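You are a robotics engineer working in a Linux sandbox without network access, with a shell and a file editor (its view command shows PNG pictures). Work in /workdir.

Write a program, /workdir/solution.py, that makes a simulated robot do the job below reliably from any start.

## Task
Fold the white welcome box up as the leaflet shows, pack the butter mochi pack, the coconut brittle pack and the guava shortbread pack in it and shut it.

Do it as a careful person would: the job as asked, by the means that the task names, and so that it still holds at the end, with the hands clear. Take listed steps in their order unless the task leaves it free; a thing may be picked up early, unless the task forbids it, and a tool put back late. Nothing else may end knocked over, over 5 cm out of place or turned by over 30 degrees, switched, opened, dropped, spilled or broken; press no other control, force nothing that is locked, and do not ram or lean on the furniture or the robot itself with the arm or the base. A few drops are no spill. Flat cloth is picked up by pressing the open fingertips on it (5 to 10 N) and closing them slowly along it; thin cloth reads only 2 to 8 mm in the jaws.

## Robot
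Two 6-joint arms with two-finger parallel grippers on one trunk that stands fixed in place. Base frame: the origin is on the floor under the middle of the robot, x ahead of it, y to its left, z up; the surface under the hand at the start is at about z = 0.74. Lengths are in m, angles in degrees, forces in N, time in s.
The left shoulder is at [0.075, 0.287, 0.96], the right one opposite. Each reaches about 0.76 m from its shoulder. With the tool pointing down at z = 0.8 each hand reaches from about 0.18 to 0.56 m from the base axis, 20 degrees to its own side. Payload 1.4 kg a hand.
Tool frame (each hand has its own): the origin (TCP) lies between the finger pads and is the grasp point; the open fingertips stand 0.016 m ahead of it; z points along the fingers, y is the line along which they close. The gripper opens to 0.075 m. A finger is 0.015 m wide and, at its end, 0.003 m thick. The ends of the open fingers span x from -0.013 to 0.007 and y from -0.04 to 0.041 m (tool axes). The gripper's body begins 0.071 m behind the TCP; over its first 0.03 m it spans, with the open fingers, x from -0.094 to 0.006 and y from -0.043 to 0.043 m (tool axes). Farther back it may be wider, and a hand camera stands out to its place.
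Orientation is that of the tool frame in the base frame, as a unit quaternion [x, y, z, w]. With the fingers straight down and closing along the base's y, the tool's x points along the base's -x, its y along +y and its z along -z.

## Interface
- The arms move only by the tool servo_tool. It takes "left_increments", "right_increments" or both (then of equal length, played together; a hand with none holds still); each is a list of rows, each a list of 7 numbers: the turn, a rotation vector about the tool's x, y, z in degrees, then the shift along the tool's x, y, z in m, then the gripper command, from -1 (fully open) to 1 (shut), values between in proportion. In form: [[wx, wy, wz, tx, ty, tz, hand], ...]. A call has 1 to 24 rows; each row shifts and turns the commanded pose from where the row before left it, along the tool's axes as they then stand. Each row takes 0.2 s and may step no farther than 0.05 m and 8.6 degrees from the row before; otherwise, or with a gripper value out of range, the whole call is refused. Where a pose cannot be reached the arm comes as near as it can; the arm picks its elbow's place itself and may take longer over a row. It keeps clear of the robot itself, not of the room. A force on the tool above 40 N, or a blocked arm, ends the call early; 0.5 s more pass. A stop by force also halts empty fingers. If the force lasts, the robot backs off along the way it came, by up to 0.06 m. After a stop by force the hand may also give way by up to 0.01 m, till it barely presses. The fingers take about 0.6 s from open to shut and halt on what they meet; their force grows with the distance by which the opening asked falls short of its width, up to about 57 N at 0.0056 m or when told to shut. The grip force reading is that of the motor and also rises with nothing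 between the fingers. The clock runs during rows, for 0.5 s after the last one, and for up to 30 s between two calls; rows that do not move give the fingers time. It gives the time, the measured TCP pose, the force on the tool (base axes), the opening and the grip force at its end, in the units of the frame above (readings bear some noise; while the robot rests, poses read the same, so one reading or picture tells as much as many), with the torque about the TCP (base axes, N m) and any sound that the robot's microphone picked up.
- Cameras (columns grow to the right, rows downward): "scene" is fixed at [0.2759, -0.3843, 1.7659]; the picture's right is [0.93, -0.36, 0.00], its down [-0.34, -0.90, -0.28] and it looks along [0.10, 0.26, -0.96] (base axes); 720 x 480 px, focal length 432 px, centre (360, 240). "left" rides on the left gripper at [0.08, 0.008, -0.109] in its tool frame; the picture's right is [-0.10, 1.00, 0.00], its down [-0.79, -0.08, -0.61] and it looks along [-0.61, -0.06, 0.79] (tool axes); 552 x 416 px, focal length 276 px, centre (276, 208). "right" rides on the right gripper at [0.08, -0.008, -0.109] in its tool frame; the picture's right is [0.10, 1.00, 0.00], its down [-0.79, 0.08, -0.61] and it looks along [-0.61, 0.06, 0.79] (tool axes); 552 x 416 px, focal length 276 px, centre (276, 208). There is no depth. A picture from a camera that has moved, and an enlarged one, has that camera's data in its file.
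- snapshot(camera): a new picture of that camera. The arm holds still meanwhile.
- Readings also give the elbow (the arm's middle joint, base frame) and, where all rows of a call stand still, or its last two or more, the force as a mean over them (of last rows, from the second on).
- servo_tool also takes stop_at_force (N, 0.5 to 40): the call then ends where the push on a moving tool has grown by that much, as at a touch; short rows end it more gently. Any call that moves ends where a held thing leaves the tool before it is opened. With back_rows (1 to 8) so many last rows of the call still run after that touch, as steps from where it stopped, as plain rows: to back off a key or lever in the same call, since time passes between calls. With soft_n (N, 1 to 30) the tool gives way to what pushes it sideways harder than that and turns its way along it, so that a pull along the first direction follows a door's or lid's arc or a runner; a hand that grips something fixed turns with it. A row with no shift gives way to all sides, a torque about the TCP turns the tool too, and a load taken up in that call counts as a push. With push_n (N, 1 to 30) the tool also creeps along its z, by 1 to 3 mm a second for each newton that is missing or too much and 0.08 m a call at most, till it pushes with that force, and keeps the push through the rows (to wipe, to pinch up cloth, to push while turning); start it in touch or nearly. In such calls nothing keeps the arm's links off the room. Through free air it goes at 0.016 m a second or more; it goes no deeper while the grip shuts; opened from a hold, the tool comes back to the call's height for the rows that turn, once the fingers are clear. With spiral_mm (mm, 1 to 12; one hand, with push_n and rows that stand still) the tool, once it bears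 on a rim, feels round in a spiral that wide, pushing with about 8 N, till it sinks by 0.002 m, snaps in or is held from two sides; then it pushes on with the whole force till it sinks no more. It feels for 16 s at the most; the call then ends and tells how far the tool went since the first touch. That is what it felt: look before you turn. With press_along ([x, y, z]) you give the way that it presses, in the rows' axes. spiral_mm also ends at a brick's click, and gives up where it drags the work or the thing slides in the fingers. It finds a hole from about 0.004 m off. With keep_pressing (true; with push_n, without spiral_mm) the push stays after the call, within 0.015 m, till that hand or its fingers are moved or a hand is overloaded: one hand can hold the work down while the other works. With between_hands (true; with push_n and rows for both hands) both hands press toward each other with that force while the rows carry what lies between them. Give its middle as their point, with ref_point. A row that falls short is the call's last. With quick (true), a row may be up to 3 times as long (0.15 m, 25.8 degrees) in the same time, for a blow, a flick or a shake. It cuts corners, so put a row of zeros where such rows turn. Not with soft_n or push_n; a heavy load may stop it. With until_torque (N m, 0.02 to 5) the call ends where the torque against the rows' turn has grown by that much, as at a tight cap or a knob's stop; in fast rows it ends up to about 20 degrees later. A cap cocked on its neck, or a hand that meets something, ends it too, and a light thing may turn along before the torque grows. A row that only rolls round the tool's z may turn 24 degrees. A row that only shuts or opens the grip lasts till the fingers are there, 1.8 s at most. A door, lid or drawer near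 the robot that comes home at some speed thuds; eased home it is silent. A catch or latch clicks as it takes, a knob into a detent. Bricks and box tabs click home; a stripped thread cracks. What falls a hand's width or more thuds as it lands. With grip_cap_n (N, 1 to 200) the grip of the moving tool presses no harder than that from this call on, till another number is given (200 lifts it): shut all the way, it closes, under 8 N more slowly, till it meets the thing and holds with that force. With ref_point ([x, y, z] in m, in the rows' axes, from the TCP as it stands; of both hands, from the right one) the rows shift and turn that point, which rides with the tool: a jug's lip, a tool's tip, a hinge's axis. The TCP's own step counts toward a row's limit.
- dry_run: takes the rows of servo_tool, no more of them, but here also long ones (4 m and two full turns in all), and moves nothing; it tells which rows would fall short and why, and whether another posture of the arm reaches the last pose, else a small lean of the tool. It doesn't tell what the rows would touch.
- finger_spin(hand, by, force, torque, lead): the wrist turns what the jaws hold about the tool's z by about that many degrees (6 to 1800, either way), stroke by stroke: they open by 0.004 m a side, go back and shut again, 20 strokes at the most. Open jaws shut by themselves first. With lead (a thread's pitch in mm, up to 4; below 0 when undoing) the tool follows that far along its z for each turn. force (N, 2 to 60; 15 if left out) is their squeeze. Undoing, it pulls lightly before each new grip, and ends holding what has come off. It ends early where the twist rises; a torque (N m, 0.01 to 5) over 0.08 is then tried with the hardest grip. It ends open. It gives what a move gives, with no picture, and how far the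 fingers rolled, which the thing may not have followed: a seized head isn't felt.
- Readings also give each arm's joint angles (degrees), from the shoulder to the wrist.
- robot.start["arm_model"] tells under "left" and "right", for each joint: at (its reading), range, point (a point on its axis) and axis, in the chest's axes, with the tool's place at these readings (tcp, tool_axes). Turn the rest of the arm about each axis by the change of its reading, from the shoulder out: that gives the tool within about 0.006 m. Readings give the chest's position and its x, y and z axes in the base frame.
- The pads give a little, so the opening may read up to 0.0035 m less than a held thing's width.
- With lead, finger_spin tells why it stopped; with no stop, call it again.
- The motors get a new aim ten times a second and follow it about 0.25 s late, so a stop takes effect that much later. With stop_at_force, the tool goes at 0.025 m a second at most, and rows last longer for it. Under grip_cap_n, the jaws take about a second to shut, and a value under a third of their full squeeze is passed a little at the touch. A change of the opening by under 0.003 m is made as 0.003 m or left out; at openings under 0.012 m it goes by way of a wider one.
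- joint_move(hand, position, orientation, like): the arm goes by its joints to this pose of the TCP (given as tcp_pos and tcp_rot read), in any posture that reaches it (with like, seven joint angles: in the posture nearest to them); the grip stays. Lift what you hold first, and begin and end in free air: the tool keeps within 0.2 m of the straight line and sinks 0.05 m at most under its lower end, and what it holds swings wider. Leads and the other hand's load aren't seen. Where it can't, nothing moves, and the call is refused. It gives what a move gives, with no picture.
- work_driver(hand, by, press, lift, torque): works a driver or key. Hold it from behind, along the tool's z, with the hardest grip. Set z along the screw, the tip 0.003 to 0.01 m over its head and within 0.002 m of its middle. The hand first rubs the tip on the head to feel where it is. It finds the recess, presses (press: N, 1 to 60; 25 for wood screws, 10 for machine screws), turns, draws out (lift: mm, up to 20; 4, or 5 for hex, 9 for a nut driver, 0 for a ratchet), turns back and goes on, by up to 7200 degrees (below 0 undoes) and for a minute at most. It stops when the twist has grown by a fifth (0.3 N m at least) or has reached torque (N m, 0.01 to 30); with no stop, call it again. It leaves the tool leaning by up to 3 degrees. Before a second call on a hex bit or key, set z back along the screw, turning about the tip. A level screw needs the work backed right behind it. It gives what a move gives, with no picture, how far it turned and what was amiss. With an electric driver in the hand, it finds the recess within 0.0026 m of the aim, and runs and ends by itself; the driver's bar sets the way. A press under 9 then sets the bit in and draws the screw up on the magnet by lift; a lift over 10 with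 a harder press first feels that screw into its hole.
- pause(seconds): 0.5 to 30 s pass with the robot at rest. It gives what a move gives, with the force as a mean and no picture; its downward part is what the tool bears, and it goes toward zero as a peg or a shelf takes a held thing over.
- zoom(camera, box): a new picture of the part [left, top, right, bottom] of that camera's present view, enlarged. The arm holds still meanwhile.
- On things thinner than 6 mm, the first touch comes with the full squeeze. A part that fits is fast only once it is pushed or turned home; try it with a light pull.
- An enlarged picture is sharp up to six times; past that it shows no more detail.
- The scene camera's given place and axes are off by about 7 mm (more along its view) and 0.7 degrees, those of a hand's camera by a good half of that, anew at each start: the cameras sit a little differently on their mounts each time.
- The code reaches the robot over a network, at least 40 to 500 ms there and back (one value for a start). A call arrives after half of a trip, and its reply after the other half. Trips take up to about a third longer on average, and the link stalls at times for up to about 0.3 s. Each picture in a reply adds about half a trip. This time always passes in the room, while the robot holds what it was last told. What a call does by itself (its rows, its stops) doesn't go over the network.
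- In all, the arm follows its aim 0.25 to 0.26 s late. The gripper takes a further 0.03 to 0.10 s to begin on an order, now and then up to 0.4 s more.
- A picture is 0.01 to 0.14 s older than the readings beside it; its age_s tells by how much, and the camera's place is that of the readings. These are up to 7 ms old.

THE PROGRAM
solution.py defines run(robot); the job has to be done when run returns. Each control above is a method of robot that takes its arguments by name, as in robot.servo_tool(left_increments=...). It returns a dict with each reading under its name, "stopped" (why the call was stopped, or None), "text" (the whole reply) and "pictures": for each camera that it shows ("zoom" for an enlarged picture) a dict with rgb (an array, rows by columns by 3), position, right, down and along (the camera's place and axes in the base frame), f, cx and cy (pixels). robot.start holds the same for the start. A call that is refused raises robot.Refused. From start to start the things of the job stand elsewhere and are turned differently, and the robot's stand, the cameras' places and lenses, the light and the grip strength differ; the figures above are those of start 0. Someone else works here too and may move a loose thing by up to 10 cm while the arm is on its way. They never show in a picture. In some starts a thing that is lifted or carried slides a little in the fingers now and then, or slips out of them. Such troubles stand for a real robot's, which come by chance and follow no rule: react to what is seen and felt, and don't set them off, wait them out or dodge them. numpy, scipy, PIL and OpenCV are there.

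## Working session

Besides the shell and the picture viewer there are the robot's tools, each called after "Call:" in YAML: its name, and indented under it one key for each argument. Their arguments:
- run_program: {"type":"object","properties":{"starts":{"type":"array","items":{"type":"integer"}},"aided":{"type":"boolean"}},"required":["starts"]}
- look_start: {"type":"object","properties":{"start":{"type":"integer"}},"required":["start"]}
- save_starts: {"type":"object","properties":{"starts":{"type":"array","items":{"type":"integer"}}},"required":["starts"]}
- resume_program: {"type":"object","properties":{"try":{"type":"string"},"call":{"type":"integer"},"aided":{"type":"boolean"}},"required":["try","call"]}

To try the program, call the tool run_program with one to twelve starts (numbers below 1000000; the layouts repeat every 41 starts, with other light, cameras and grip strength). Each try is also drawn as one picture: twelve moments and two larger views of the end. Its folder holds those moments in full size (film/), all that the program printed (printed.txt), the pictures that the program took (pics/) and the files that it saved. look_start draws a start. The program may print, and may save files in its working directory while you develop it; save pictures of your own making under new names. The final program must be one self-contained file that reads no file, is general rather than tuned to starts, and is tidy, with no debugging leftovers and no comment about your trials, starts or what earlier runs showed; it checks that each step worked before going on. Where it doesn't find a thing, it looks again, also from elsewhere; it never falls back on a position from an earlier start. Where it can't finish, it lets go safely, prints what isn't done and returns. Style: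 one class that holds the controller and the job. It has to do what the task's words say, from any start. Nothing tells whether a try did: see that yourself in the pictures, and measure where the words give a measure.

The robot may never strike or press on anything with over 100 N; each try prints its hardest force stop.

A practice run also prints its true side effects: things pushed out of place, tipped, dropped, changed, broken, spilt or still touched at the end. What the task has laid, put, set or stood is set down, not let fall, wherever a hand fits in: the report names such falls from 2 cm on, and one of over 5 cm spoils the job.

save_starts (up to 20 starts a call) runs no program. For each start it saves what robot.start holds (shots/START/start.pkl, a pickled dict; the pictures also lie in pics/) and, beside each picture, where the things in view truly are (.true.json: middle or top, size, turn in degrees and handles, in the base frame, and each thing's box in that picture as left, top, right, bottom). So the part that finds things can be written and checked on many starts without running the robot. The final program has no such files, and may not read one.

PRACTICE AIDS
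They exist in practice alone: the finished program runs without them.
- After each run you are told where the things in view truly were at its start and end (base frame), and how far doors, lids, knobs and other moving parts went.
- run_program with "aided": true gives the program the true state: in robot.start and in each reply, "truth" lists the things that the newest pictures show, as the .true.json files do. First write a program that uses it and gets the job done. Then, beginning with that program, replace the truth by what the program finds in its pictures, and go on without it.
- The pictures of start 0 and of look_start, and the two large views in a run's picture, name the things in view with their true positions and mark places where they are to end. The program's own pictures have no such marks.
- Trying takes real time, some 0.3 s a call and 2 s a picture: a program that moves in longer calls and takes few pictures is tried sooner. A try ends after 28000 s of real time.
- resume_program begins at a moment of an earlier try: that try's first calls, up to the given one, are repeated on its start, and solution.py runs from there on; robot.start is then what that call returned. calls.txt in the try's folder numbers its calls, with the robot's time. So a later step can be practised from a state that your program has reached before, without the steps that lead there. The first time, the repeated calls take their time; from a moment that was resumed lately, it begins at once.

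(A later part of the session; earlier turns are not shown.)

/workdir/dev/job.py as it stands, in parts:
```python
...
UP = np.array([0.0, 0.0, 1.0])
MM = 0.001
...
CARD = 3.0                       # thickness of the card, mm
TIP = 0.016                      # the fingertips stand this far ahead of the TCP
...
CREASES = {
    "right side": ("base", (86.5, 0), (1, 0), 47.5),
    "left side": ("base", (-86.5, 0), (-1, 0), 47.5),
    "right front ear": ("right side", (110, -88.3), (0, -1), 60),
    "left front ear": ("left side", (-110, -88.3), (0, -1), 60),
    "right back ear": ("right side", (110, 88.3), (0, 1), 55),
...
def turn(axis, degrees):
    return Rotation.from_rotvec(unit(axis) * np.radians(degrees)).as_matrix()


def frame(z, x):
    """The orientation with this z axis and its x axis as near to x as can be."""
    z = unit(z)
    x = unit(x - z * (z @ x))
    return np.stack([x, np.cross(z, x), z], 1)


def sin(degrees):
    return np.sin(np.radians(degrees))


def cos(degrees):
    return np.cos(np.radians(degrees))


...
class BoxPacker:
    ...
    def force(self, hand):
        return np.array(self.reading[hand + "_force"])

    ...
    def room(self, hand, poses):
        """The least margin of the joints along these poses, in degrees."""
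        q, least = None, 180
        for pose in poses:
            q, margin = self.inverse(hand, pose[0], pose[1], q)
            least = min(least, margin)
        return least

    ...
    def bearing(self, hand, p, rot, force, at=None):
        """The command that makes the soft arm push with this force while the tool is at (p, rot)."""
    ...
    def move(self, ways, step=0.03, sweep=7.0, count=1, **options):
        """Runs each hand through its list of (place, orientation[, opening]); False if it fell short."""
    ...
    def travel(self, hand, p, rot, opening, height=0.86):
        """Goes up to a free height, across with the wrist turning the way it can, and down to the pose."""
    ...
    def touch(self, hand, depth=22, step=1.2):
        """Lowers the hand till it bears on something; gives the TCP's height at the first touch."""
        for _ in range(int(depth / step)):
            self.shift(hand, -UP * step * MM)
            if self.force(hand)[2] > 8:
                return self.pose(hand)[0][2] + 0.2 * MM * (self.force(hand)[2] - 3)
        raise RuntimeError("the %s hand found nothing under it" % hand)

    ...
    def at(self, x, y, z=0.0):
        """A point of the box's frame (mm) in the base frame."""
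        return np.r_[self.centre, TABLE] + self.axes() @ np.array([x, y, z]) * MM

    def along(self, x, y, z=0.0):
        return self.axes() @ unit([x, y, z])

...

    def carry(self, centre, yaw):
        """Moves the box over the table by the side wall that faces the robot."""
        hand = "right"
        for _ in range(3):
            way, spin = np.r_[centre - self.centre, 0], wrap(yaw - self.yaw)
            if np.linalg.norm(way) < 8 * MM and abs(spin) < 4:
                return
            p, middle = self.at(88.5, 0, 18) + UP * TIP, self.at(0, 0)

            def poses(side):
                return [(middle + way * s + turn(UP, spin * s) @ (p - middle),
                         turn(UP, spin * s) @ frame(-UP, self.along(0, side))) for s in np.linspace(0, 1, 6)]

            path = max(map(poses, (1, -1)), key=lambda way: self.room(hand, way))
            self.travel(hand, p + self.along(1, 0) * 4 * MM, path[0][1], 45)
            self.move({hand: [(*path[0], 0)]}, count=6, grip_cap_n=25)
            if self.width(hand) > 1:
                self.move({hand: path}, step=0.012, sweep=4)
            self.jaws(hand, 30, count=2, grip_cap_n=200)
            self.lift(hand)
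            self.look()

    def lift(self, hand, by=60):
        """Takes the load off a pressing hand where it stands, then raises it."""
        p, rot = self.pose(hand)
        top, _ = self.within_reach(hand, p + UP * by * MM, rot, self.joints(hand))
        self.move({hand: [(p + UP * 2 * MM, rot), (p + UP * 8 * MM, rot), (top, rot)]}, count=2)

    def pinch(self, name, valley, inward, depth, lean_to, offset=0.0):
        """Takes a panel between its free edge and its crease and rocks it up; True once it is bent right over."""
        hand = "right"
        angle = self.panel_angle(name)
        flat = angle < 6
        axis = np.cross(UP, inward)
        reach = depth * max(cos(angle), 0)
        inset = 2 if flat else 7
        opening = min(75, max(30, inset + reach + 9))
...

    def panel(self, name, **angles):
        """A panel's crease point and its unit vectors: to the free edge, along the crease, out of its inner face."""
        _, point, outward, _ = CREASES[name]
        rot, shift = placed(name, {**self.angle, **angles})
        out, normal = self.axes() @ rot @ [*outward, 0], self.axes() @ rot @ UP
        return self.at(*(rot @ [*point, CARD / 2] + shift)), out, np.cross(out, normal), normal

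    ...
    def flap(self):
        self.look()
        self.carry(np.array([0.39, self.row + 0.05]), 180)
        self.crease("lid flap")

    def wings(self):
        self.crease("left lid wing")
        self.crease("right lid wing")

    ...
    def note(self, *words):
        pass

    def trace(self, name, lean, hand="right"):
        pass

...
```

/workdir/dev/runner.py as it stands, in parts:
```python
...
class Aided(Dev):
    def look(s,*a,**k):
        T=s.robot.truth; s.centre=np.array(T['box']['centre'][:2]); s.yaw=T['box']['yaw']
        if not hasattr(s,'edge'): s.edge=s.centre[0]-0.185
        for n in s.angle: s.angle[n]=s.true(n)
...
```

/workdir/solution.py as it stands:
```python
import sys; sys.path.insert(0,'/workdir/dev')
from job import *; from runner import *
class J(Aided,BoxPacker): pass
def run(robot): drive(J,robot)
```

```bash
cd /workdir; ls runs/059_start5 runs/059_start5/film runs/058_start5; cat runs/059_start5/printed.txt | tail -30; ls pics shots/5 shots/5/pics; cat dev/top.py dev/outline.py dev/mont.py
```

```text
runs/058_start5:
calls.txt
film
film.png
pics
printed.txt
solution.py

runs/059_start5:
calls.txt
film
film.png
printed.txt
solution.py

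runs/059_start5/film:
00_571s.png
01_601s.png
02_633s.png
03_633s.png
04_670s.png
05_705s.png
06_743s.png
07_782s.png
08_824s.png
09_824s.png
10_868s.png
11_892s.png
   lid flap level at -1.5, height -0.4
-1:0/w50/F25<-35,52,-2> -1:0/w46/F23 -1:0/w46/F24 4:0/w0/F26 4:0/w8/F24<0,-2,0> 4:0/w18/F25 | rest 0 
   lid flap level at -1.4, height -0.5
-1:0/w50/F23 -1:0/w46/F23 -1:0/w46/F25 4:7/w46/F23 10:1/w20/F25 16:1/w0/F23 16:1/w7/F25 16:1/w18/F24 | rest 1 
   lid flap level at -2.0, height 0.0
-1:1/w50/F25 -1:0/w47/F23 -1:0/w47/F25 4:7/w46/F24 10:0/w10/F24 16:0/w0/F23 16:0/w7/F25 16:0/w18/F26 | rest 0 
   lid flap level at -1.3, height -0.3
-1:0/w50/F24 -1:0/w46/F22 -1:0/w46/F25 4:1/w30/F23 10:1/w10/F24 16:1/w0/F22 16:1/w7/F24 16:1/w18/F25 | rest 1 
   lid flap level at -1.4, height -0.3
-1:1/w50/F23 -1:1/w48/F26 -1:1/w47/F26 4:8/w47/F27 10:0/w30/F24 16:0/w16/F24 22:0/w1/F23 22:0/w9/F24 22:0/w18/F24 | rest 0 
   lid flap level at -1.5, height -0.2
-1:0/w51/F22 -1:0/w47/F24 -1:0/w47/F25 4:6/w47/F25 10:1/w24/F25 16:1/w2/F24 22:1/w0/F23 22:1/w7/F23 22:1/w18/F22 | rest 1 
   lid flap level at -1.5, height -0.5
-1:1/w50/F23 -1:1/w48/F25 -1:1/w48/F26 4:8/w48/F25 10:0/w44/F24 16:0/w27/F24 22:0/w0/F22<2,-2,-1> 22:0/w7/F26 22:0/w18/F24 | rest 0 
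   lid flap level at -1.7, height -0.2
-1:0/w50/F26 -1:0/w48/F25 -1:0/w48/F25 4:6/w48/F23 10:1/w24/F24 16:1/w5/F24 22:1/w0/F24 22:1/w7/F24 22:1/w18/F23 | rest 1 
FAIL the lid flap would not fold up
 [664] t892 [0.398, -0.136] -178.0  fw=89 iw=85 lbe=87 lfe=90 ls=90 rbe=84 rfe=90 rs=90 wt=94
pics:
a.png
m0.png
m1.png
m12.png
m18.png
m6.png
outline.png
rect.png
tops.png

shots/5:
pics
start.pkl

shots/5/pics:
000_left.json
000_left.png
000_left.true.json
000_right.json
000_right.png
000_right.true.json
000_scene.json
000_scene.png
000_scene.true.json
import pickle,json,numpy as np,cv2,sys
def top(c,x0=0.1,x1=0.85,y0=0.45,y1=-0.85,s=0.0035,z=0.74):
    xs=np.arange(x1,x0,-s); ys=np.arange(y0,y1,-s)
    X,Y=np.meshgrid(xs,ys,indexing='ij'); d=np.stack([X,Y,np.full_like(X,z)],-1)-c['position']
    w=d@np.array(c['along']); u=c['cx']+c['f']*(d@np.array(c['right']))/w; v=c['cy']+c['f']*(d@np.array(c['down']))/w
    return cv2.remap(np.array(c['rgb']),(u-.5).astype('f4'),(v-.5).astype('f4'),cv2.INTER_LINEAR)
if __name__=='__main__':
    ims=[]
    for n in range(20):
        st=pickle.load(open(f'/workdir/shots/{n}/start.pkl','rb')); im=top(st['pictures']['scene'])[...,::-1].copy()
        b=[t for t in json.load(open(f'/workdir/shots/{n}/pics/000_scene.true.json'))['things'] if t['name']=='white welcome box']
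        cv2.putText(im,'%d %s'%(n,(*b[0]['centre'][:2],b[0]['yaw']) if b else ''),(3,208),0,0.42,(0,255,255),1); ims.append(im)
    cv2.imwrite('/workdir/pics/tops.png',np.vstack([np.hstack(ims[i:i+4]) for i in range(0,20,4)]))
import json,cv2,numpy as np
def load(f):
    c=json.load(open(f+'.json')); c={k:np.array(v) for k,v in c.items()}; c['rgb']=cv2.imread(f+'.png'); return c
def rect(c,cx,cy,yaw,sc,xs,ys,z=0.743):
    X,Y=np.meshgrid(xs,ys,indexing='ij'); a=np.radians(yaw)
    P=np.stack([cx+sc*(np.cos(a)*X-np.sin(a)*Y)/1000,cy+sc*(np.sin(a)*X+np.cos(a)*Y)/1000,0*X+z],-1)-c['position']
    w=P@c['along']; u=c['cx']+c['f']*(P@c['right'])/w; v=c['cy']+c['f']*(P@c['down'])/w
    return cv2.remap(c['rgb'],(u-.5).astype('f4'),(v-.5).astype('f4'),cv2.INTER_CUBIC)
if __name__=='__main__':
    import sys
    cx,cy,yaw,sc=map(float,sys.argv[1:5]); s=3
    xs=np.arange(-145,145,1/s); ys=np.arange(-205,360,1/s)
    a=rect(load('runs/004_start2/pics/003_zoom'),cx,cy,yaw,sc,xs,ys); b=rect(load('runs/004_start2/pics/004_zoom'),cx,cy,yaw,sc,xs,ys)
    im=np.where((ys<145)[None,:,None],a,b).astype('f4')
    im=np.clip((im-90)*2.4,0,255).astype('u1')
    for y in range(-200,360,20):
        u=int((y+205)*s); cv2.putText(im,str(y),(u-12,12),0,0.36,(0,0,255),1)
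        for x in range(-140,141,20): cv2.circle(im,(u,int((x+145)*s)),1,(0,0,255),-1)
    for x in range(-140,141,20): cv2.putText(im,str(x),(0,int((x+145)*s)+4),0,0.36,(0,0,255),1)
    cv2.imwrite('pics/outline.png',im)
import sys, cv2, numpy as np
out=sys.argv[1]; cols=int(sys.argv[2]); fs=sys.argv[3:]
ims=[cv2.imread(f) for f in fs]
W=min(720,1500//cols); H=W*2//3
o=[]
for f,i in zip(fs,ims):
    s=min(W/i.shape[1],H/i.shape[0]); i=cv2.resize(i,None,fx=s,fy=s,interpolation=cv2.INTER_AREA)
    c=np.zeros((H,W,3),np.uint8); c[:i.shape[0],:i.shape[1]]=i[:H,:W]; cv2.putText(c,f.split('/')[-1][:-4],(4,16),0,0.5,(0,255,255),1); o.append(c)
while len(o)%cols: o.append(np.zeros_like(o[0]))
cv2.imwrite(out,np.vstack([np.hstack(o[i:i+cols]) for i in range(0,len(o),cols)]))
```

View /workdir/start0/pics/000_scene.png

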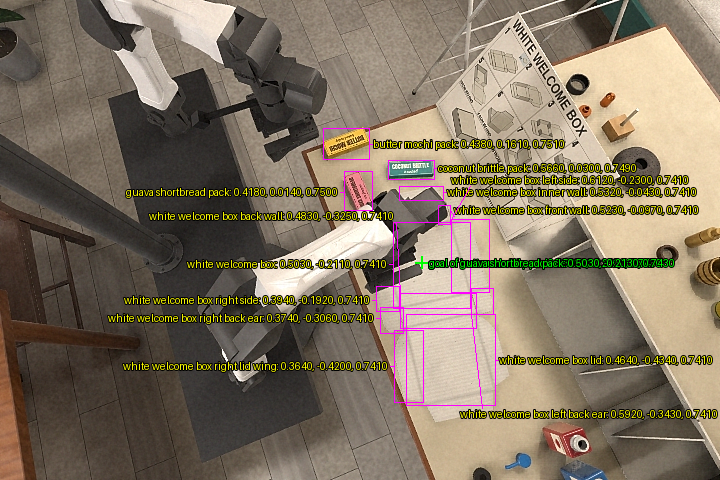

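View /workdir/runs/059_start5/film.png

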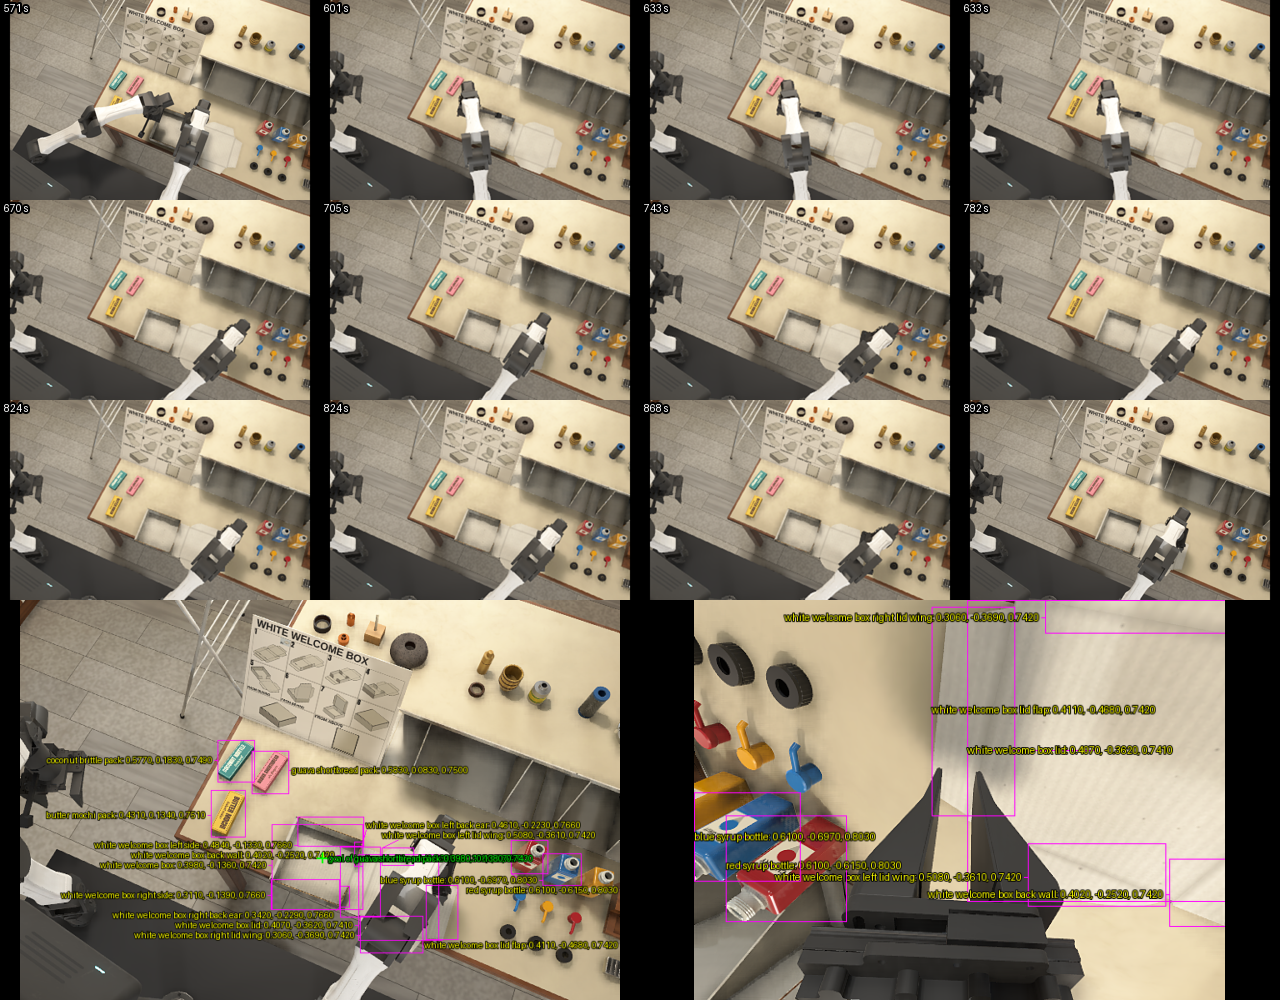

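```bash
cd /workdir; for r in runs/0{06,07,08,09,10,11,12,13,14,15,16,17,18,19,20}_start5; do echo "#### $r"; grep -v '^import\|^from' $r/solution.py | head -14 | cut -c1-170; done | head -150; echo; cut -c1-260 runs/029_start5/printed.txt | head -40
```

```text
#### runs/006_start5
def run(robot):
    b=Bot(robot); b.ang('start')
    R=frame(az(0,-65),[0,-1,0]); P=np.array([0.345,-0.18,0.74]); h='right'
    def rep():
        b.show(h); A=b.arm[h]; q=b.q(h); qc,e=A.ik(*b.cmd[h],q)
        p,RR,Pj,Ax=A.fk(q,True)
        tau=np.cross(Ax,p-Pj)@np.array(b.st[h+'_force'])+Ax@np.array(b.st[h+'_wrist_torque'])
        print('      fkerr',((p-b.pose(h)[0])*1000).round(1),'dq',np.degrees(q-qc).round(1),'tau',tau.round(2),'T',b.st[h+'_wrist_torque'])
    b.go(right=[(tip(P+Z(60),R),R,1)]); rep()
    for z in (20,5,0,-4,-8,-12,-16):
        b.go(right=[(tip(P+Z(z),R),)]); rep()
    b.go(right=[(None,)]); rep()
    b.go(right=[(tip(P+Z(-16)+[0,0.008,0],R),)]); rep()
    b.go(right=[(tip(P+Z(-16)+[0,-0.008,0],R),)]); rep()
#### runs/007_start5
def run(robot):
    b=Bot(robot); b.ang('start')
    B,Rb=b.boxframe()
    RL=frame(az(-42,-50),az(138))
    d=-Rb[:,0]
    RR=frame(d*np.sin(0.6)+np.array([0,0,-np.cos(0.6)]),Rb[:,1])
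    b.go(left=[(tip(B(-10,-50,80),RL),RL,1)],right=[(tip(B(148,30,80),RR),RR,1)])
    b.go(left=[(tip(B(-10,-50,12),RL),)],right=[(tip(B(148,30,10),RR),)]); b.show()
    touch(b,'left'); b.show('left'); by(b,'left',[0,0,-1.5]); b.show('left'); b.ang()
    touch(b,'right'); b.show('right')
    b.save('a')
    p0=b.cmd['right'][0]+Z(0.5)
    robot.snapshot(camera='right')
    for x in (6,10,14,17):
#### runs/008_start5
def run(robot):
    b=Bot(robot); b.ang('start')
    B,Rb=b.boxframe()
    RL=frame(az(-42,-50),az(138))
    d=-Rb[:,0]
    RR=frame(d*np.sin(0.6)+np.array([0,0,-np.cos(0.6)]),Rb[:,1])
    b.go(left=[(tip(B(-10,-50,80),RL),RL,1)],right=[(tip(B(144,30,80),RR),RR,1)])
    b.go(left=[(tip(B(-10,-50,10),RL),)],right=[(tip(B(144,30,4),RR),)])
    press(b,'left',12); b.show('left'); b.ang()
    press(b,'right',6,1); b.show('right')
    b.save('a')
    p0=b.cmd['right'][0]+Z(1)
    robot.snapshot(camera='right')
    for x in (6,10,14,17):
#### runs/009_start5
def run(robot):
    b=Bot(robot); b.ang('start')
    B,Rb=b.boxframe()
    RL=frame(az(-42,-50),az(138))
    d=-Rb[:,0]
    RR=frame(d*np.sin(0.6)+np.array([0,0,-np.cos(0.6)]),Rb[:,1])
    b.go(left=[(tip(B(-10,-50,80),RL),RL,1)],right=[(tip(B(144,30,80),RR),RR,1)])
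    b.go(left=[(tip(B(-10,-50,8),RL),)],right=[(tip(B(144,30,4),RR),)])
    p,R=b.cmd['left']
    for F in (5,10,15,20):
        b.go(left=[loaded(b,'left',p,R,[0,0,-F])]); b.show('left'); taus(b,'left'); b.ang()
    B,Rb=b.boxframe()
    b.go(right=[(tip(B(144,30,1),RR),)])
    press(b,'right',6,1); b.show('right')
#### runs/010_start5
def run(robot):
    b=Bot(robot); b.ang('start')
    B,Rb=b.boxframe()
    RL=frame(az(-42,-50),az(138))
    d=-Rb[:,0]; t=np.radians(16)
    RR=frame(d*np.sin(t)+np.array([0,0,-np.cos(t)]),Rb[:,1])
    b.go(left=[(tip(B(-30,-60,80),RL),RL,1)],right=[(tip(B(144,50,80),RR),RR,1)])
    b.go(left=[(tip(B(-30,-60,8),RL),)],right=[(tip(B(144,50,4),RR),)])
    p,R=b.cmd['left']
    b.go(left=[loaded(b,'left',p,R,[0,0,-22])]); b.show('left'); b.ang()
    B,Rb=b.boxframe()
    b.go(right=[(tip(B(144,50,0),RR),)])
    press(b,'right',6,1); b.show('right')
    p0=b.cmd['right'][0]+Z(0.7)
#### runs/011_start5
def run(robot):
    b=Bot(robot); b.ang('start'); h='right'
    B,Rb=b.boxframe()
    d=-Rb[:,0]; ax=np.cross(d,[0,0,-1]); ax=-ax  # +rotation lifts outer finger
    if (np.cross(ax,-d))[2]<0: ax=-ax
    R=frame([0,0,-1],Rb[:,1])
    def rep(t=''):
        T=np.array(b.st[h+'_wrist_torque']); F=np.array(b.st[h+'_force']); p=b.pose(h)[0]
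        print(t,'p',p,'Fd %.1f Fz %.1f T %.2f w %.1f gf %.1f'%(F@d,F[2],T@ax,b.st[h+'_grip_width']*1000,b.st[h+'_grip_force']),'rs',b.truth()['right side']['now'],b.truth
    c=B(104,0,0)
    b.go(right=[(tip(c+Z(60),R),R,-1),(tip(c+Z(8),R),)],left=[([0.33,0.05,0.9],frame([0.6,-0.3,-0.3],[-1,1,0]))]); rep()
    press(b,h,10,1); rep('touch')
    p,R0=b.pose(h); c=p+R0[:,2]*0.016
    for a in (-6,-4,-2,0,2):
#### runs/012_start5
def run(robot):
    b=Bot(robot,'a'); h='right'
    B,Rb=b.boxframe()
    d=-Rb[:,0]; ax=np.cross(d,[0,0,-1])
    if (np.cross(ax,-d))[2]<0: ax=-ax
    R=frame([0,0,-1],Rb[:,1])
    def rep(t=''):
        T=np.array(b.st[h+'_wrist_torque']); F=np.array(b.st[h+'_force']); p=b.pose(h)[0]
        print(t,'p',p,'Fd %.1f Fz %.1f T %.2f w %.1f gf %.1f'%(F@d,F[2],T@ax,b.st[h+'_grip_width']*1000,b.st[h+'_grip_force']),'rs',b.truth()['right side']['now'],b.truth
    p=np.array([0.4152,-0.1740,0.7560]); c=p-Z(16)
    P0=about((p,R),c,rot(ax,-1.3))
    b.go(right=[loaded(b,h,*P0,[0,0,-22])]); rep()
    b.go(right=[(None,None,1)],grip_cap_n=10); rep('sq')
    b.go(right=[(None,None,1)],n=3); rep('sq')
#### runs/013_start5
def run(robot):
    b=Bot(robot,'a'); h='right'
    B,Rb=b.boxframe()
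    R=frame([0,0,-1],[0,-1,0])
    b.go(right=[(tip(B(60,0,30),R),R,1)]); b.go(right=[(tip(B(0,20,30),R),R,1),(tip(B(0,20,3),R),)])
    p=b.cmd[h][0]
    b.go(right=[loaded(b,h,p,R,[0,0,-10])]); b.show(h)
    b.go(right=[loaded(b,h,p+[-0.12,0.06,0],R,[-4,2,-10])],step=0.01); b.show(h); b.ang()
    by(b,h,[0,0,60])
    B,Rb=b.boxframe(); d=-Rb[:,0]
    RL=frame(az(-48,-55),az(138)); t=np.radians(40)
    RR=frame(d*np.sin(t)+np.array([0,0,-np.cos(t)]),Rb[:,1])
    b.go(right=[(tip(B(150,30,60),RR),RR,1),(tip(B(150,30,-10),RR),)])
    b.go(left=[(tip(B(-40,-60,80),RL),RL,1),(tip(B(-40,-60,6),RL),)])
#### runs/014_start5
def run(robot):
    b=Bot(robot,'c'); h='right'
    b.cmd[h]=b.pose(h)
    print(robot.dry_run(right_increments=[[0,0,0,*map(float,b.cmd[h][1].T@[0,0,-0.01]),1]]*4)['text'])
    by(b,h,[0,0,-35]); b.show(h); print(b.q(h)*57.3)
    robot.snapshot(camera='scene')
#### runs/015_start5
def run(robot):
    b=Bot(robot,'c'); h='right'
    b.cmd[h]=b.pose(h)
    B,Rb=b.boxframe(); d=-Rb[:,0]; t=np.radians(20)
    RR=frame(d*np.sin(t)+np.array([0,0,-np.cos(t)]),Rb[:,1])
    b.go(right=[(tip(B(155,50,30),RR),RR,1),(tip(B(155,50,-15),RR),)]); b.show(h)
    def arc(a):
        r=38 if a<90 else 40; a=np.radians(a); return tip(B(86.5+r*np.cos(a),50,1.5+r*np.sin(a))+(-d*np.sin(a)-Z(1000)*np.cos(a))*0.005,RR)
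    a=-20; b.go(right=[(tip(B(140,50,-15),RR),)]); b.ang(); b.show(h)
    for top in (-5,5,20,40,60,90,120,145):
        b.go(right=[(arc(x),) for x in np.arange(a,top+1,5)]); b.show('right'); r1=b.truth()['right side']['now']
        a=max(-20,top-70)
        b.go(right=[(arc(x),) for x in np.arange(top,a-1,-5)]); 
        p=b.cmd[h][0]; by(b,h,-d*15); b.ang('   top %.1f'%r1); b.go(right=[(p,)])
#### runs/016_start5
def run(robot):
    b=Bot(robot,'a'); h='right'
    B,Rb=b.boxframe()
    d=-Rb[:,0]; ax=np.cross(d,[0,0,-1])
    if (np.cross(ax,-d))[2]<0: ax=-ax
    R=frame([0,0,-1],Rb[:,1])
    def rep(t=''):

== lay_square [15] t20 [0.451, -0.183] 178.0  
   right side level at -11.0, height -1.2
-11:0/w59/F16 -11:0/w55/F19 -11:0/w54/F23 -5:7/w54/F21 0:13/w54/F26 5:20/w54/F28 11:27/w53/F28 17:34/w52/F29 22:41/w51/F27 28:47/w49/F28 34:49/w44/F26 | rest 22
0:22/w60/F15 0:24/w43/F16 0:25/w43/F24 5:30/w43/F19 11:37/w43/F19 16:43/w42/F17 22:48/w42/F18 27:54/w42/F19 33:60/w41/F19 38:66/w41/F18 44:72/w41/F19 | rest 34
0:34/w56/F11 0:56/w24/F18 0:59/w24/F27 5:65/w24/F21 11:74/w22/F19 16:79/w22/F19 22:86/w21/F20 27:93/w20/F19 33:100/w18/F18 38:111/w14/F21 44:123/w10/F21 44:132/w2/F22 34:124/w2/F15 24:115/w2/F18 15:105/w2/F23 5:96/w2/F26 -4:86/w2/F30 | rest 70
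== near_side [108] t130 [0.461, -0.181] 177.0  rs=70
   left side level at -3.0, height 0.2
-3:0/w58/F25 -3:0/w48/F24 -3:2/w48/F25 2:7/w48/F26 7:12/w48/F26 12:18/w48/F27 18:23/w47/F25 23:28/w45/F22 28:34/w45/F23 34:38/w45/F21 | rest 14
0:14/w62/F20 0:15/w48/F20 0:17/w48/F20 5:23/w46/F20 11:28/w46/F18 16:34/w45/F17 22:40/w45/F18 27:45/w44/F16 33:51/w43/F16 38:56/w43/F14 44:62/w43/F16 | rest 29
0:29/w58/F18 0:29/w47/F19 0:31/w44/F20 0:32/w44/F21 5:38/w42/F20 11:44/w41/F19 16:50/w40/F19 22:56/w40/F19 27:62/w39/F19 33:68/w39/F14 38:74/w39/F15 44:79/w38/F18 | rest 38
0:38/w54/F22 0:85/w3/F21 0:89/w3/F19 5:94/w3/F19 11:99/w3/F20 16:104/w4/F18 22:108/w4/F17 27:112/w5/F20 33:115/w7/F19 38:118/w9/F21 44:119/w13/F21 | rest 68
0:68/w35/F20 0:89/w4/F20 0:93/w4/F20 5:98/w3/F21 11:103/w3/F19 16:108/w3/F17 22:112/w3/F18 27:117/w3/F19 33:121/w4/F17 38:125/w4/F20 44:128/w6/F23 44:129/w4/F22 34:125/w2/F10 24:116/w2/F13 15:107/w2/F16 5:97/w2/F16 -4:87/w2/F15 | rest 74
== far_side [260] t335 [0.376, -0.191] -169.0  ls=74 rs=69
```

```bash
cd /workdir; cp dev/job.py dev/job_v1.py; python3 - <<'E'
import re
s=open('dev/job.py').read()
a=s.index('    def pinch(self'); b=s.index('    def panel(self, name')
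new='''    def pinch(self, name, over, offset=0.0):
        """Pins a panel's parent with one finger and works the panel up with the other.

        A low panel is rocked up by its free edge; one that stands is folded over to this angle."""
        hand = "right"
        _, point, outward, depth = CREASES[name]
        angle = self.angle[name]
        flat, low = angle < 6, angle < 33
        valley, inward = self.at(*point, CARD), -self.along(*outward)
        axis = np.cross(UP, inward)
        inset = min(75 - depth * max(cos(angle), 0) - 9, depth + 8)
        if low:
            path = [(lean, None) for lean in (8, 13, 19, 25, 31, 37, 43)]
        else:
            radius = 0.66 * depth
            tips = [(radius * cos(a) + inset, radius * sin(a) - 3) for a in np.linspace(22, over, 9)]
            path = [(np.degrees(np.arctan2(z, x)), np.hypot(x, z)) for x, z in tips]
        lean_to = max(lean for lean, _ in path)

        def pose(lean, width, pivot, upright):
            rot = turn(axis, lean) @ upright
            middle = pivot - turn(axis, lean) @ inward * width / 2 * MM
            corner = 0.007 if upright[2, 0] < -0.1 else -0.008 if upright[2, 0] > 0.1 else 0.0
            return middle - rot @ [corner, 0, TIP], rot

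        pivot = valley + inward * inset * MM
        choices = []
        for pitch in (0, 8, -8) if flat else (0, 12, -12, 24, -24):
            for side in (1, -1):
                upright = turn(inward, pitch) @ frame(-UP, side * axis)
                point = pivot + side * axis * offset * MM
                poses = [pose(-11 if flat else 0, 75, point, upright), pose(lean_to, depth, point, upright)]
                choices.append((min(self.room(hand, poses), 4) - abs(pitch) / 20 + 0.01 * self.room(hand, poses[:1]), len(choices), point, upright))
        score, _, pivot, upright = max(choices)
        start = 0.0
        if flat:
            heights = []
            for lean in (-11, 5):
                p, rot = pose(lean, 75, pivot, upright)
                above = UP * (4 - min(0, 75 * sin(lean) + 3)) * MM
                if heights:
                    self.move({hand: [(self.command[hand][0] + UP * 8 * MM, rot), (p + above, rot)]})
                else:
                    self.travel(hand, p + above, rot, 75)
                heights.append(self.touch(hand) - p[2])
            start = np.clip(-11 + np.degrees((heights[0] - heights[1]) / (75 * MM)), -11, 4)
            pivot = pivot + UP * heights[1]
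            self.note(name, "level at %.1f, height %.1f, score %.1f" % (start, heights[1] / MM, score))
            path = [(lean, None) for lean in np.arange(start + 3, 6, 3)] + path
        else:
            p, rot = pose(start, 75, pivot, upright)
            self.travel(hand, p + UP * 5 * MM, rot, 75)
            pivot = pivot + UP * (self.touch(hand) - p[2])
        load, sink = 28, 0.0

        def press(lean, width=None, **options):
            nonlocal sink
            p, rot = pose(lean, width or self.width(hand) - 0.5, pivot - UP * sink, upright)
            push = load * (0.2 * inward * (lean > start + 1) - UP)
            self.move({hand: [(*self.bearing(hand, p, rot, push, pivot), width or 0)]}, sweep=4.5, **options)
            sink = np.clip(sink + 0.1 * MM * (load - self.force(hand)[2]), -3 * MM, 5 * MM)
            self.trace(name, lean)

        press(start, 75)
        for _ in range(7 if low else 0):
            before = self.width(hand)
            press(start, count=3, grip_cap_n=15)
            if before - self.width(hand) < 1:
                break
        for lean, width in path:
            press(lean, width, **({} if low else dict(count=2, grip_cap_n=30)))
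            if low and self.width(hand) < 25:
                break
        if low:
            back = [(lean, min(75, self.width(hand) + more)) for more in (8, 18)]
        else:
            back = path[-2:2:-1]
        for lean, width in back:
            press(lean, width, grip_cap_n=200)
        self.lift(hand)
        self.trace(name, None)

    def crease(self, name, over=178, rest=88):
        """Folds a panel that lies on the table up and bends it over, so that it stays standing."""
        for _ in range(7):
            self.pinch(name, over)
            self.look()
            if self.angle[name] > rest:
                return
        raise RuntimeError("the %s would not fold up" % name)

'''
s=s[:a]+new+s[b:]
open('dev/job.py','w').write(s)
E
grep -n panel_angle dev/job.py
```

```text
(no output)
```

Call:
resume_program:
  try: "058_start5"
  call: 463
  aided: true

```text
start 5: the program ran to its end; ended at 991 s after 277 calls; force stops 3, the hardest at 46 N; side effects: none; picture: runs/060_start5/film.png
truly, at the start (base frame, m): white welcome box middle [0.519, -0.19, 0.741], turned 170.0 degrees; butter mochi pack middle [0.431, 0.134, 0.751], turned 91.0 degrees; white welcome box inside top [0.519, -0.191, 0.743], turned 170.0 degrees; coconut brittle pack middle [0.577, 0.183, 0.749], turned -99.0 degrees; guava shortbread pack middle [0.583, 0.083, 0.75], turned -98.0 degrees; white welcome box right side middle [0.41, -0.171, 0.741], turned to 0.0 degrees (shut 90.0, open 0.0); white welcome box right front ear middle [0.43, -0.056, 0.741], turned to -0.0 degrees (shut 90.0, open 0.0); white welcome box inner wall middle [0.547, -0.022, 0.741], turned to 0.0 degrees (shut 90.0, open 0.0); white welcome box right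 back ear middle [0.391, -0.285, 0.741], turned to 0.0 degrees (shut 90.0, open 0.0); white welcome box wall top middle [0.543, -0.049, 0.741], turned to -0.0 degrees (shut 90.0, open 0.0); white welcome box front wall middle [0.538, -0.076, 0.741], turned to -0.0 degrees (shut 90.0, open 0.0); white welcome box back wall middle [0.5, -0.304, 0.741], turned to -0.0 degrees (shut 90.0, open 0.0); white welcome box right lid wing middle [0.382, -0.399, 0.741], turned to 0.0 degrees (shut 90.0, open 0.0); white welcome box left front ear middle [0.648, -0.092, 0.741], turned to -0.0 degrees (shut 90.0, open 0.0)
truly, at the end (base frame, m): white welcome box middle [0.316, -0.271, 0.049], turned -62.0 degrees; butter mochi pack middle [0.431, 0.134, 0.751], turned 91.0 degrees; coconut brittle pack middle [0.577, 0.183, 0.749], turned -99.0 degrees; guava shortbread pack middle [0.583, 0.083, 0.75], turned -98.0 degrees; white welcome box leaflet middle [0.804, 0.026, 0.873], turned -90.0 degrees; bamboo torch leaflet middle [0.806, -0.396, 0.873], turned 90.0 degrees
truly, parts that move: white welcome box right side turns from 90 (shut) to 0 (open) degrees: 0 at the start, 0 to 89.7 on the way, 89.7 at the end; white welcome box right front ear turns from 90 (shut) to 0 (open) degrees: -0 at the start, -0 to -0 on the way, -0 at the end; white welcome box inner wall turns from 90 (shut) to 0 (open) degrees: 0 at the start, 0 to 85.3 on the way, 85.3 at the end; white welcome box right back ear turns from 90 (shut) to 0 (open) degrees: 0 at the start, 0 to 83.8 on the way, 83 at the end; white welcome box wall top turns from 90 (shut) to 0 (open) degrees: -0 at the start, -0 to 93.9 on the way, 93.9 at the end; white welcome box front wall turns from 90 (shut) to 0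 (open) degrees: -0 at the start, -0 to 89.4 on the way, 89.4 at the end; white welcome box back wall turns from 90 (shut) to 0 (open) degrees: -0 at the start, -1.8 to 0.1 on the way, -1.8 at the end; white welcome box right lid wing turns from 90 (shut) to 0 (open) degrees: 0 at the start, 0 to 0.8 on the way, 0.7 at the end
w54/F22 23:88/w49/F21 30:100/w43/F19 37:113/w36/F22 43:127/w28/F20 45:145/w18/F21 34:155/w14/F19  >>569 stopped in row 9 (right hand): the force on the tool passed its limit at 40 N 
-15:172/w9/F15 34:167/w11/F33 45:153/w18/F31 43:137/w27/F29 37:123/w36/F30 30:110/w43/F31 | rest 98 
== flap [576] t780 [0.372, -0.086] -174.0  fw=89 iw=85 lbe=87 lfe=90 ls=90 lf=98 rbe=83 rfe=90 rs=90 wt=94
   left lid wing level at -1.1, height -1.7, score 4.3
-1:0/w75/F30 -1:0/w69/F30 -1:1/w69/F30 1:8/w69/F27 4:13/w69/F27 8:2/w54/F28 13:2/w32/F27 19:2/w14/F24 19:2/w21/F24 19:2/w31/F28 | rest 2 
   left lid wing level at -0.9, height -2.5, score 4.3
0:2/w74/F30 0:1/w68/F31 0:2/w68/F29 2:8/w68/F27 5:13/w68/F28 8:18/w67/F27 13:28/w66/F30 19:38/w64/F27 25:49/w62/F29 31:53/w53/F22<-2,0,-1> 37:50/w42/F17<-5,1,-1> 43:48/w36/F16<-9,0,-1> 43:26/w42/F18 43:25/w51/F22 | rest 25 <-5,-3,0>
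0:25/w75/F30 0:25/w72/F30 0:26/w72/F29 8:42/w69/F27 13:52/w66/F29 19:64/w57/F25 25:71/w48/F21 31:68/w37/F18<-5,3,-2> 37:69/w32/F18<-7,0,-1> 43:78/w30/F29 43:67/w36/F25 43:39/w46/F29 | rest 39 
0:39/w75/F30 6:69/w60/F33 14:81/w56/F35  >>645 stopped in row 2 (right hand): the force on the tool passed its limit at 44 N 
22:77/w52/F15<-3,1,-1> 29:81/w45/F19<-2,2,-1> 36:92/w38/F16<-2,0,-1> 40:109/w28/F17 41:120/w21/F26 30:138/w12/F26  >>651 stopped in row 2 (right hand): the held thing left the tool
-12:110/w7/F11<-3,1,-1> 30:109/w11/F16<-2,1,0> 41:106/w20/F21<-3,-1,0> 40:92/w28/F15 36:71/w36/F24  >>656 stopped in row 2 (right hand): the force on the tool passed its limit at 46 N 
29:71/w45/F6<2,1,1> | rest 71 <-2,0,-1>
   resync right [11.  -1.  11.2]
0:71/w75/F15 5:71/w71/F20 12:71/w68/F22 18:81/w63/F22 23:95/w56/F21 27:109/w48/F19 29:119/w41/F23 26:138/w31/F22 15:158/w25/F21 -5:172/w21/F30 15:163/w24/F30 26:143/w30/F23 29:125/w38/F21 27:110/w48/F20 23:97/w56/F25 | rest 82 <-91,-88,50>
 >>685 heard: thud
0:82/w74/F20<82,-104,71> 5:82/w74/F23 12:82/w67/F25 18:82/w62/F24 23:82/w55/F25 27:82/w48/F28 29:82/w41/F28 26:82/w30/F27 15:82/w23/F24 -5:82/w20/F28 15:82/w23/F27 26:82/w30/F27 29:82/w39/F29 27:82/w47/F27 23:82/w55/F27 | rest 82 
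0:82/w74/F22 5:82/w71/F21 12:82/w67/F24 18:82/w62/F25 23:82/w55/F25 27:82/w48/F26 29:82/w40/F27 26:82/w33/F26 15:82/w24/F25 -5:82/w21/F28 15:82/w23/F25 26:82/w30/F28 29:82/w39/F27 27:82/w48/F26 23:82/w55/F28 | rest 82 
FAIL the left lid wing would not fold up
 [740] t991 [0.316, -0.271] -62.0 tilt 179 bw=-2 fw=89 iw=85 lbe=87 lfe=90 llw=82 ls=90 lf=86 rbe=83 rfe=90 rs=90 wt=94
```

```bash
cd /workdir; cut -c1-330 runs/060_start5/printed.txt | head -12
```

```text
   lid flap level at -1.3, height -0.3, score 4.4
-1:0/w74/F24<-35,52,-2> -1:0/w71/F24 -1:0/w71/F24 1:5/w70/F24 4:1/w52/F25 8:1/w39/F23 13:1/w25/F23 13:1/w32/F25 13:1/w43/F26 | rest 1 
   lid flap level at -1.3, height -0.4, score 4.4
-1:1/w75/F24 -1:1/w71/F25 -1:1/w71/F24 1:6/w71/F25 4:11/w70/F25 8:17/w70/F26 13:26/w69/F24 19:38/w66/F26 25:46/w58/F22 31:50/w49/F16<0,4,0> 37:42/w36/F14<-3,15,0> 43:48/w35/F17<-8,3,2> 43:22/w42/F15 43:22/w51/F14 | rest 22 <-4,3,1>
0:22/w75/F24 0:22/w69/F23 0:23/w69/F24 8:38/w66/F24 13:48/w64/F24 19:55/w51/F24<-1,5,0> 25:54/w38/F15<-1,9,0> 31:58/w35/F18<-4,5,1> 37:65/w35/F18 43:72/w33/F18<-2,1,0> 43:34/w40/F15 43:34/w50/F14 | rest 34 <0,2,0>
0:34/w74/F22 6:63/w58/F21 15:75/w54/F22 23:88/w49/F21 30:100/w43/F19 37:113/w36/F22 43:127/w28/F20 45:145/w18/F21 34:155/w14/F19  >>569 stopped in row 9 (right hand): the force on the tool passed its limit at 40 N 
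-15:172/w9/F15 34:167/w11/F33 45:153/w18/F31 43:137/w27/F29 37:123/w36/F30 30:110/w43/F31 | rest 98 
== flap [576] t780 [0.372, -0.086] -174.0  fw=89 iw=85 lbe=87 lfe=90 ls=90 lf=98 rbe=83 rfe=90 rs=90 wt=94
   left lid wing level at -1.1, height -1.7, score 4.3
-1:0/w75/F30 -1:0/w69/F30 -1:1/w69/F30 1:8/w69/F27 4:13/w69/F27 8:2/w54/F28 13:2/w32/F27 19:2/w14/F24 19:2/w21/F24 19:2/w31/F28 | rest 2 
   left lid wing level at -0.9, height -2.5, score 4.3
0:2/w74/F30 0:1/w68/F31 0:2/w68/F29 2:8/w68/F27 5:13/w68/F28 8:18/w67/F27 13:28/w66/F30 19:38/w64/F27 25:49/w62/F29 31:53/w53/F22<-2,0,-1> 37:50/w42/F17<-5,1,-1> 43:48/w36/F16<-9,0,-1> 43:26/w42/F18 43:25/w51/F22 | rest 25 <-5,-3,0>
```

View /workdir/runs/060_start5/film.png

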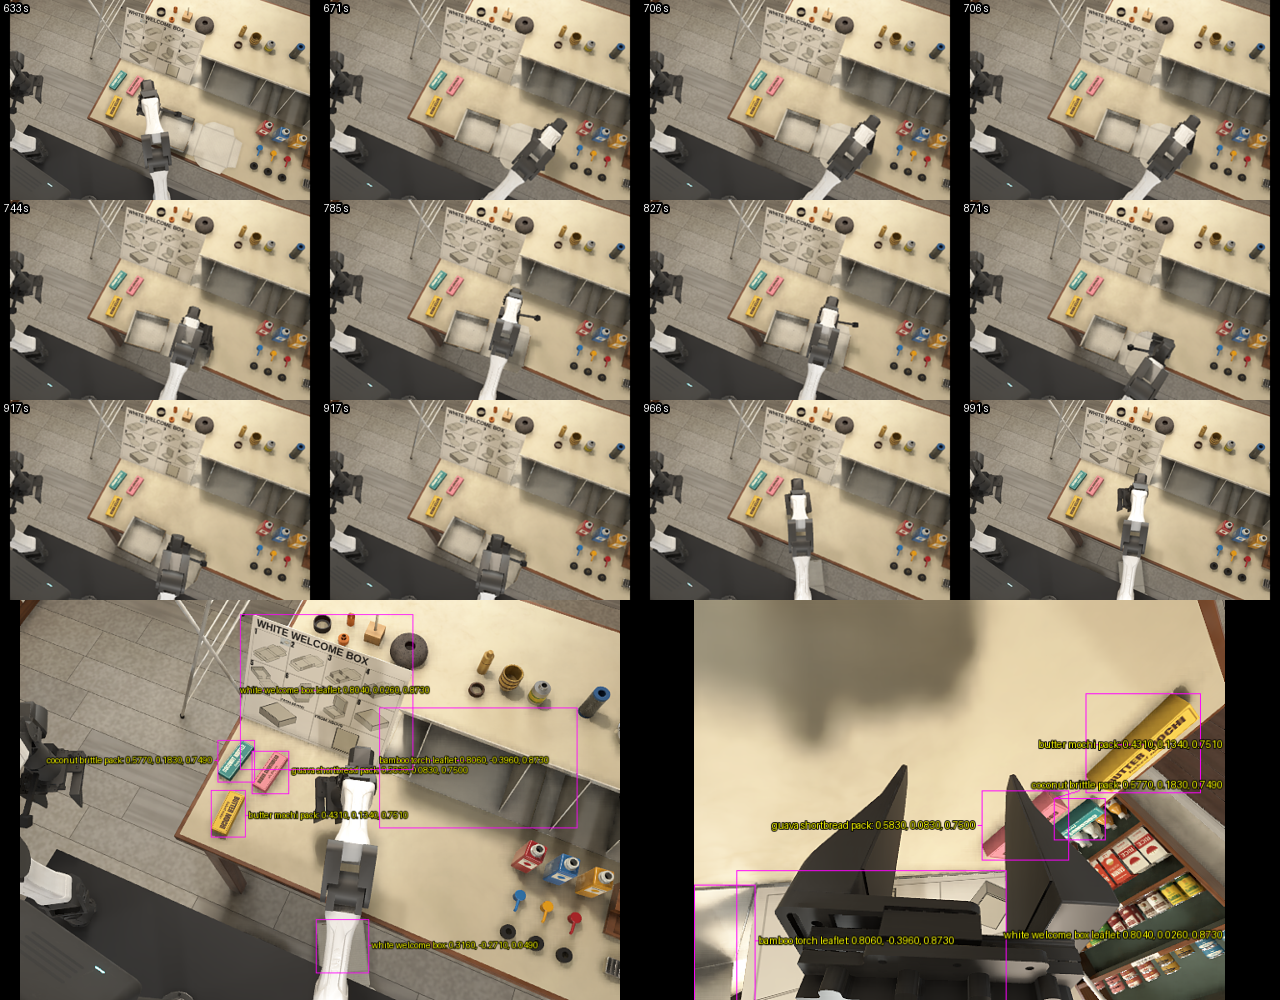

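```bash
cd /workdir; python3 - <<'E'
s=open('dev/job.py').read()
a=s.index('    def pinch(self'); b=s.index('    def panel(self, name')
new='''    def pinch(self, name, over, offset=0.0):
        """Pins a panel's parent with one finger and works the panel up with the other.

        A low panel is rocked up by its free edge; one that stands is folded over to this angle."""
        hand = "right"
        _, point, outward, depth = CREASES[name]
        angle = self.angle[name]
        flat, low = angle < 8, angle < 30
        valley, inward = self.at(*point, CARD), -self.along(*outward)
        axis = np.cross(UP, inward)
        inset = min(75 - depth * max(cos(angle), 0) - 9, depth + 8)
        radius = 0.66 * depth
        tips = [(radius * cos(a) + inset, radius * sin(a) - 3) for a in np.linspace(22, over, 9)]
        path = [(max(0, np.degrees(np.arctan2(z, x))), np.hypot(x, z)) for x, z in tips]
        lean_to = 32 if low else max(lean for lean, _ in path)

        def pose(lean, width, pivot, upright):
            rot = turn(axis, lean) @ upright
            middle = pivot - turn(axis, lean) @ inward * width / 2 * MM
            corner = 0.007 if upright[2, 0] < -0.1 else -0.008 if upright[2, 0] > 0.1 else 0.0
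            return middle - rot @ [corner, 0, TIP], rot

        pivot = valley + inward * inset * MM
        choices = []
        for pitch in (0, 8, -8) if flat else (0, 12, -12, 24, -24):
            for side in (1, -1):
                upright = turn(inward, pitch) @ frame(-UP, side * axis)
                point = pivot + side * axis * offset * MM
                poses = [pose(-9 if flat else 0, 75, point, upright), pose(lean_to, depth, point, upright)]
                choices.append((min(self.room(hand, poses), 4) - abs(pitch) / 20 + 0.01 * self.room(hand, poses[:1]), len(choices), point, upright))
        score, _, pivot, upright = max(choices)
        start = 0.0
        if flat:
            heights = []
            for lean in (-9, 5):
                p, rot = pose(lean, 75, pivot, upright)
                above = UP * (4 - min(0, 75 * sin(lean) + 3)) * MM
                if heights:
                    self.move({hand: [(self.command[hand][0] + UP * 8 * MM, rot), (p + above, rot)]})
                else:
                    self.travel(hand, p + above, rot, 75)
                heights.append(self.touch(hand) - p[2])
            start = np.clip(-9 + np.degrees((heights[0] - heights[1]) / (75 * MM)), -9, 4)
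            pivot = pivot + UP * heights[1]
            self.note(name, "level at %.1f, height %.1f, score %.1f" % (start, heights[1] / MM, score))
        else:
            p, rot = pose(start, 75, pivot, upright)
            self.travel(hand, p + UP * 5 * MM, rot, 75)
            pivot = pivot + UP * (self.touch(hand) - p[2])
        load, sink = 26 if flat else 22, 0.0

        def press(*steps, **options):
            """Goes through (lean, opening) with the inner finger pinned; an opening of 0 squeezes."""
            nonlocal sink
            way = []
            for lean, opening in steps:
                p, rot = pose(lean, opening or self.width(hand) - 0.5, pivot - UP * sink, upright)
                push = load * (0.2 * inward * (lean > start + 1) - UP)
                way.append((*self.bearing(hand, p, rot, push, pivot), opening))
            self.move({hand: way}, **options)
            sink = np.clip(sink + 0.1 * MM * (load - self.force(hand)[2]), -3 * MM, 5 * MM)
            self.trace(name, lean)

        def rock(leans, squeeze):
            """Takes the free edge and rocks it up; False if it slipped."""
            press((start, 75), grip_cap_n=200)
            for _ in range(5):
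                before = self.width(hand)
                press((start, 0), count=3, grip_cap_n=squeeze)
                if before - self.width(hand) < 1:
                    break
            for lean in leans:
                before = self.width(hand)
                press((lean, 0), sweep=4.5)
                if before - self.width(hand) > 7:
                    break
            held = before - self.width(hand) <= 7
            press(*[(lean, wider) for wider in np.linspace(self.width(hand), 75, 4)[1:]], grip_cap_n=200)
            return held

        if low:
            for _ in range(5 if flat else 0):
                if rock((start + 9, start + 15, start + 21), 15):
                    break
            rock((8, 14, 20, 26, 32), 9)
        else:
            press((start, 75))
            for step in path:
                press(step, count=2, grip_cap_n=30)
            for step in path[-2:2:-1]:
                press(step, grip_cap_n=200)
        self.lift(hand)
        self.trace(name, None)

    def crease(self, name, place, over=174, rest=88):
        """Folds a panel that lies on the table up and bends it over, so that it stays standing."""
        for _ in range(7):
            self.carry(place, 180, 14)
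            self.pinch(name, over)
            self.look()
            if self.angle[name] > rest:
                return
        raise RuntimeError("the %s would not fold up" % name)

'''
s=s[:a]+new+s[b:]
s=s.replace("def carry(self, centre, yaw):","def carry(self, centre, yaw, within=8):").replace("if np.linalg.norm(way) < 8 * MM and abs(spin) < 4:","if np.linalg.norm(way) < within * MM and abs(spin) < within / 2:")
s=s.replace('''        self.carry(np.array([0.39, self.row + 0.05]), 180)
        self.crease("lid flap")''','''        self.crease("lid flap", np.array([0.43, self.row + 0.05]))''')
s=s.replace('''        self.crease("left lid wing")
        self.crease("right lid wing")''','''        self.crease("left lid wing", np.array([0.42, self.row + 0.05]))
        self.crease("right lid wing", np.array([0.44, self.row + 0.05]))''')
open('dev/job.py','w').write(s)
E
```

```text
(no output)
```

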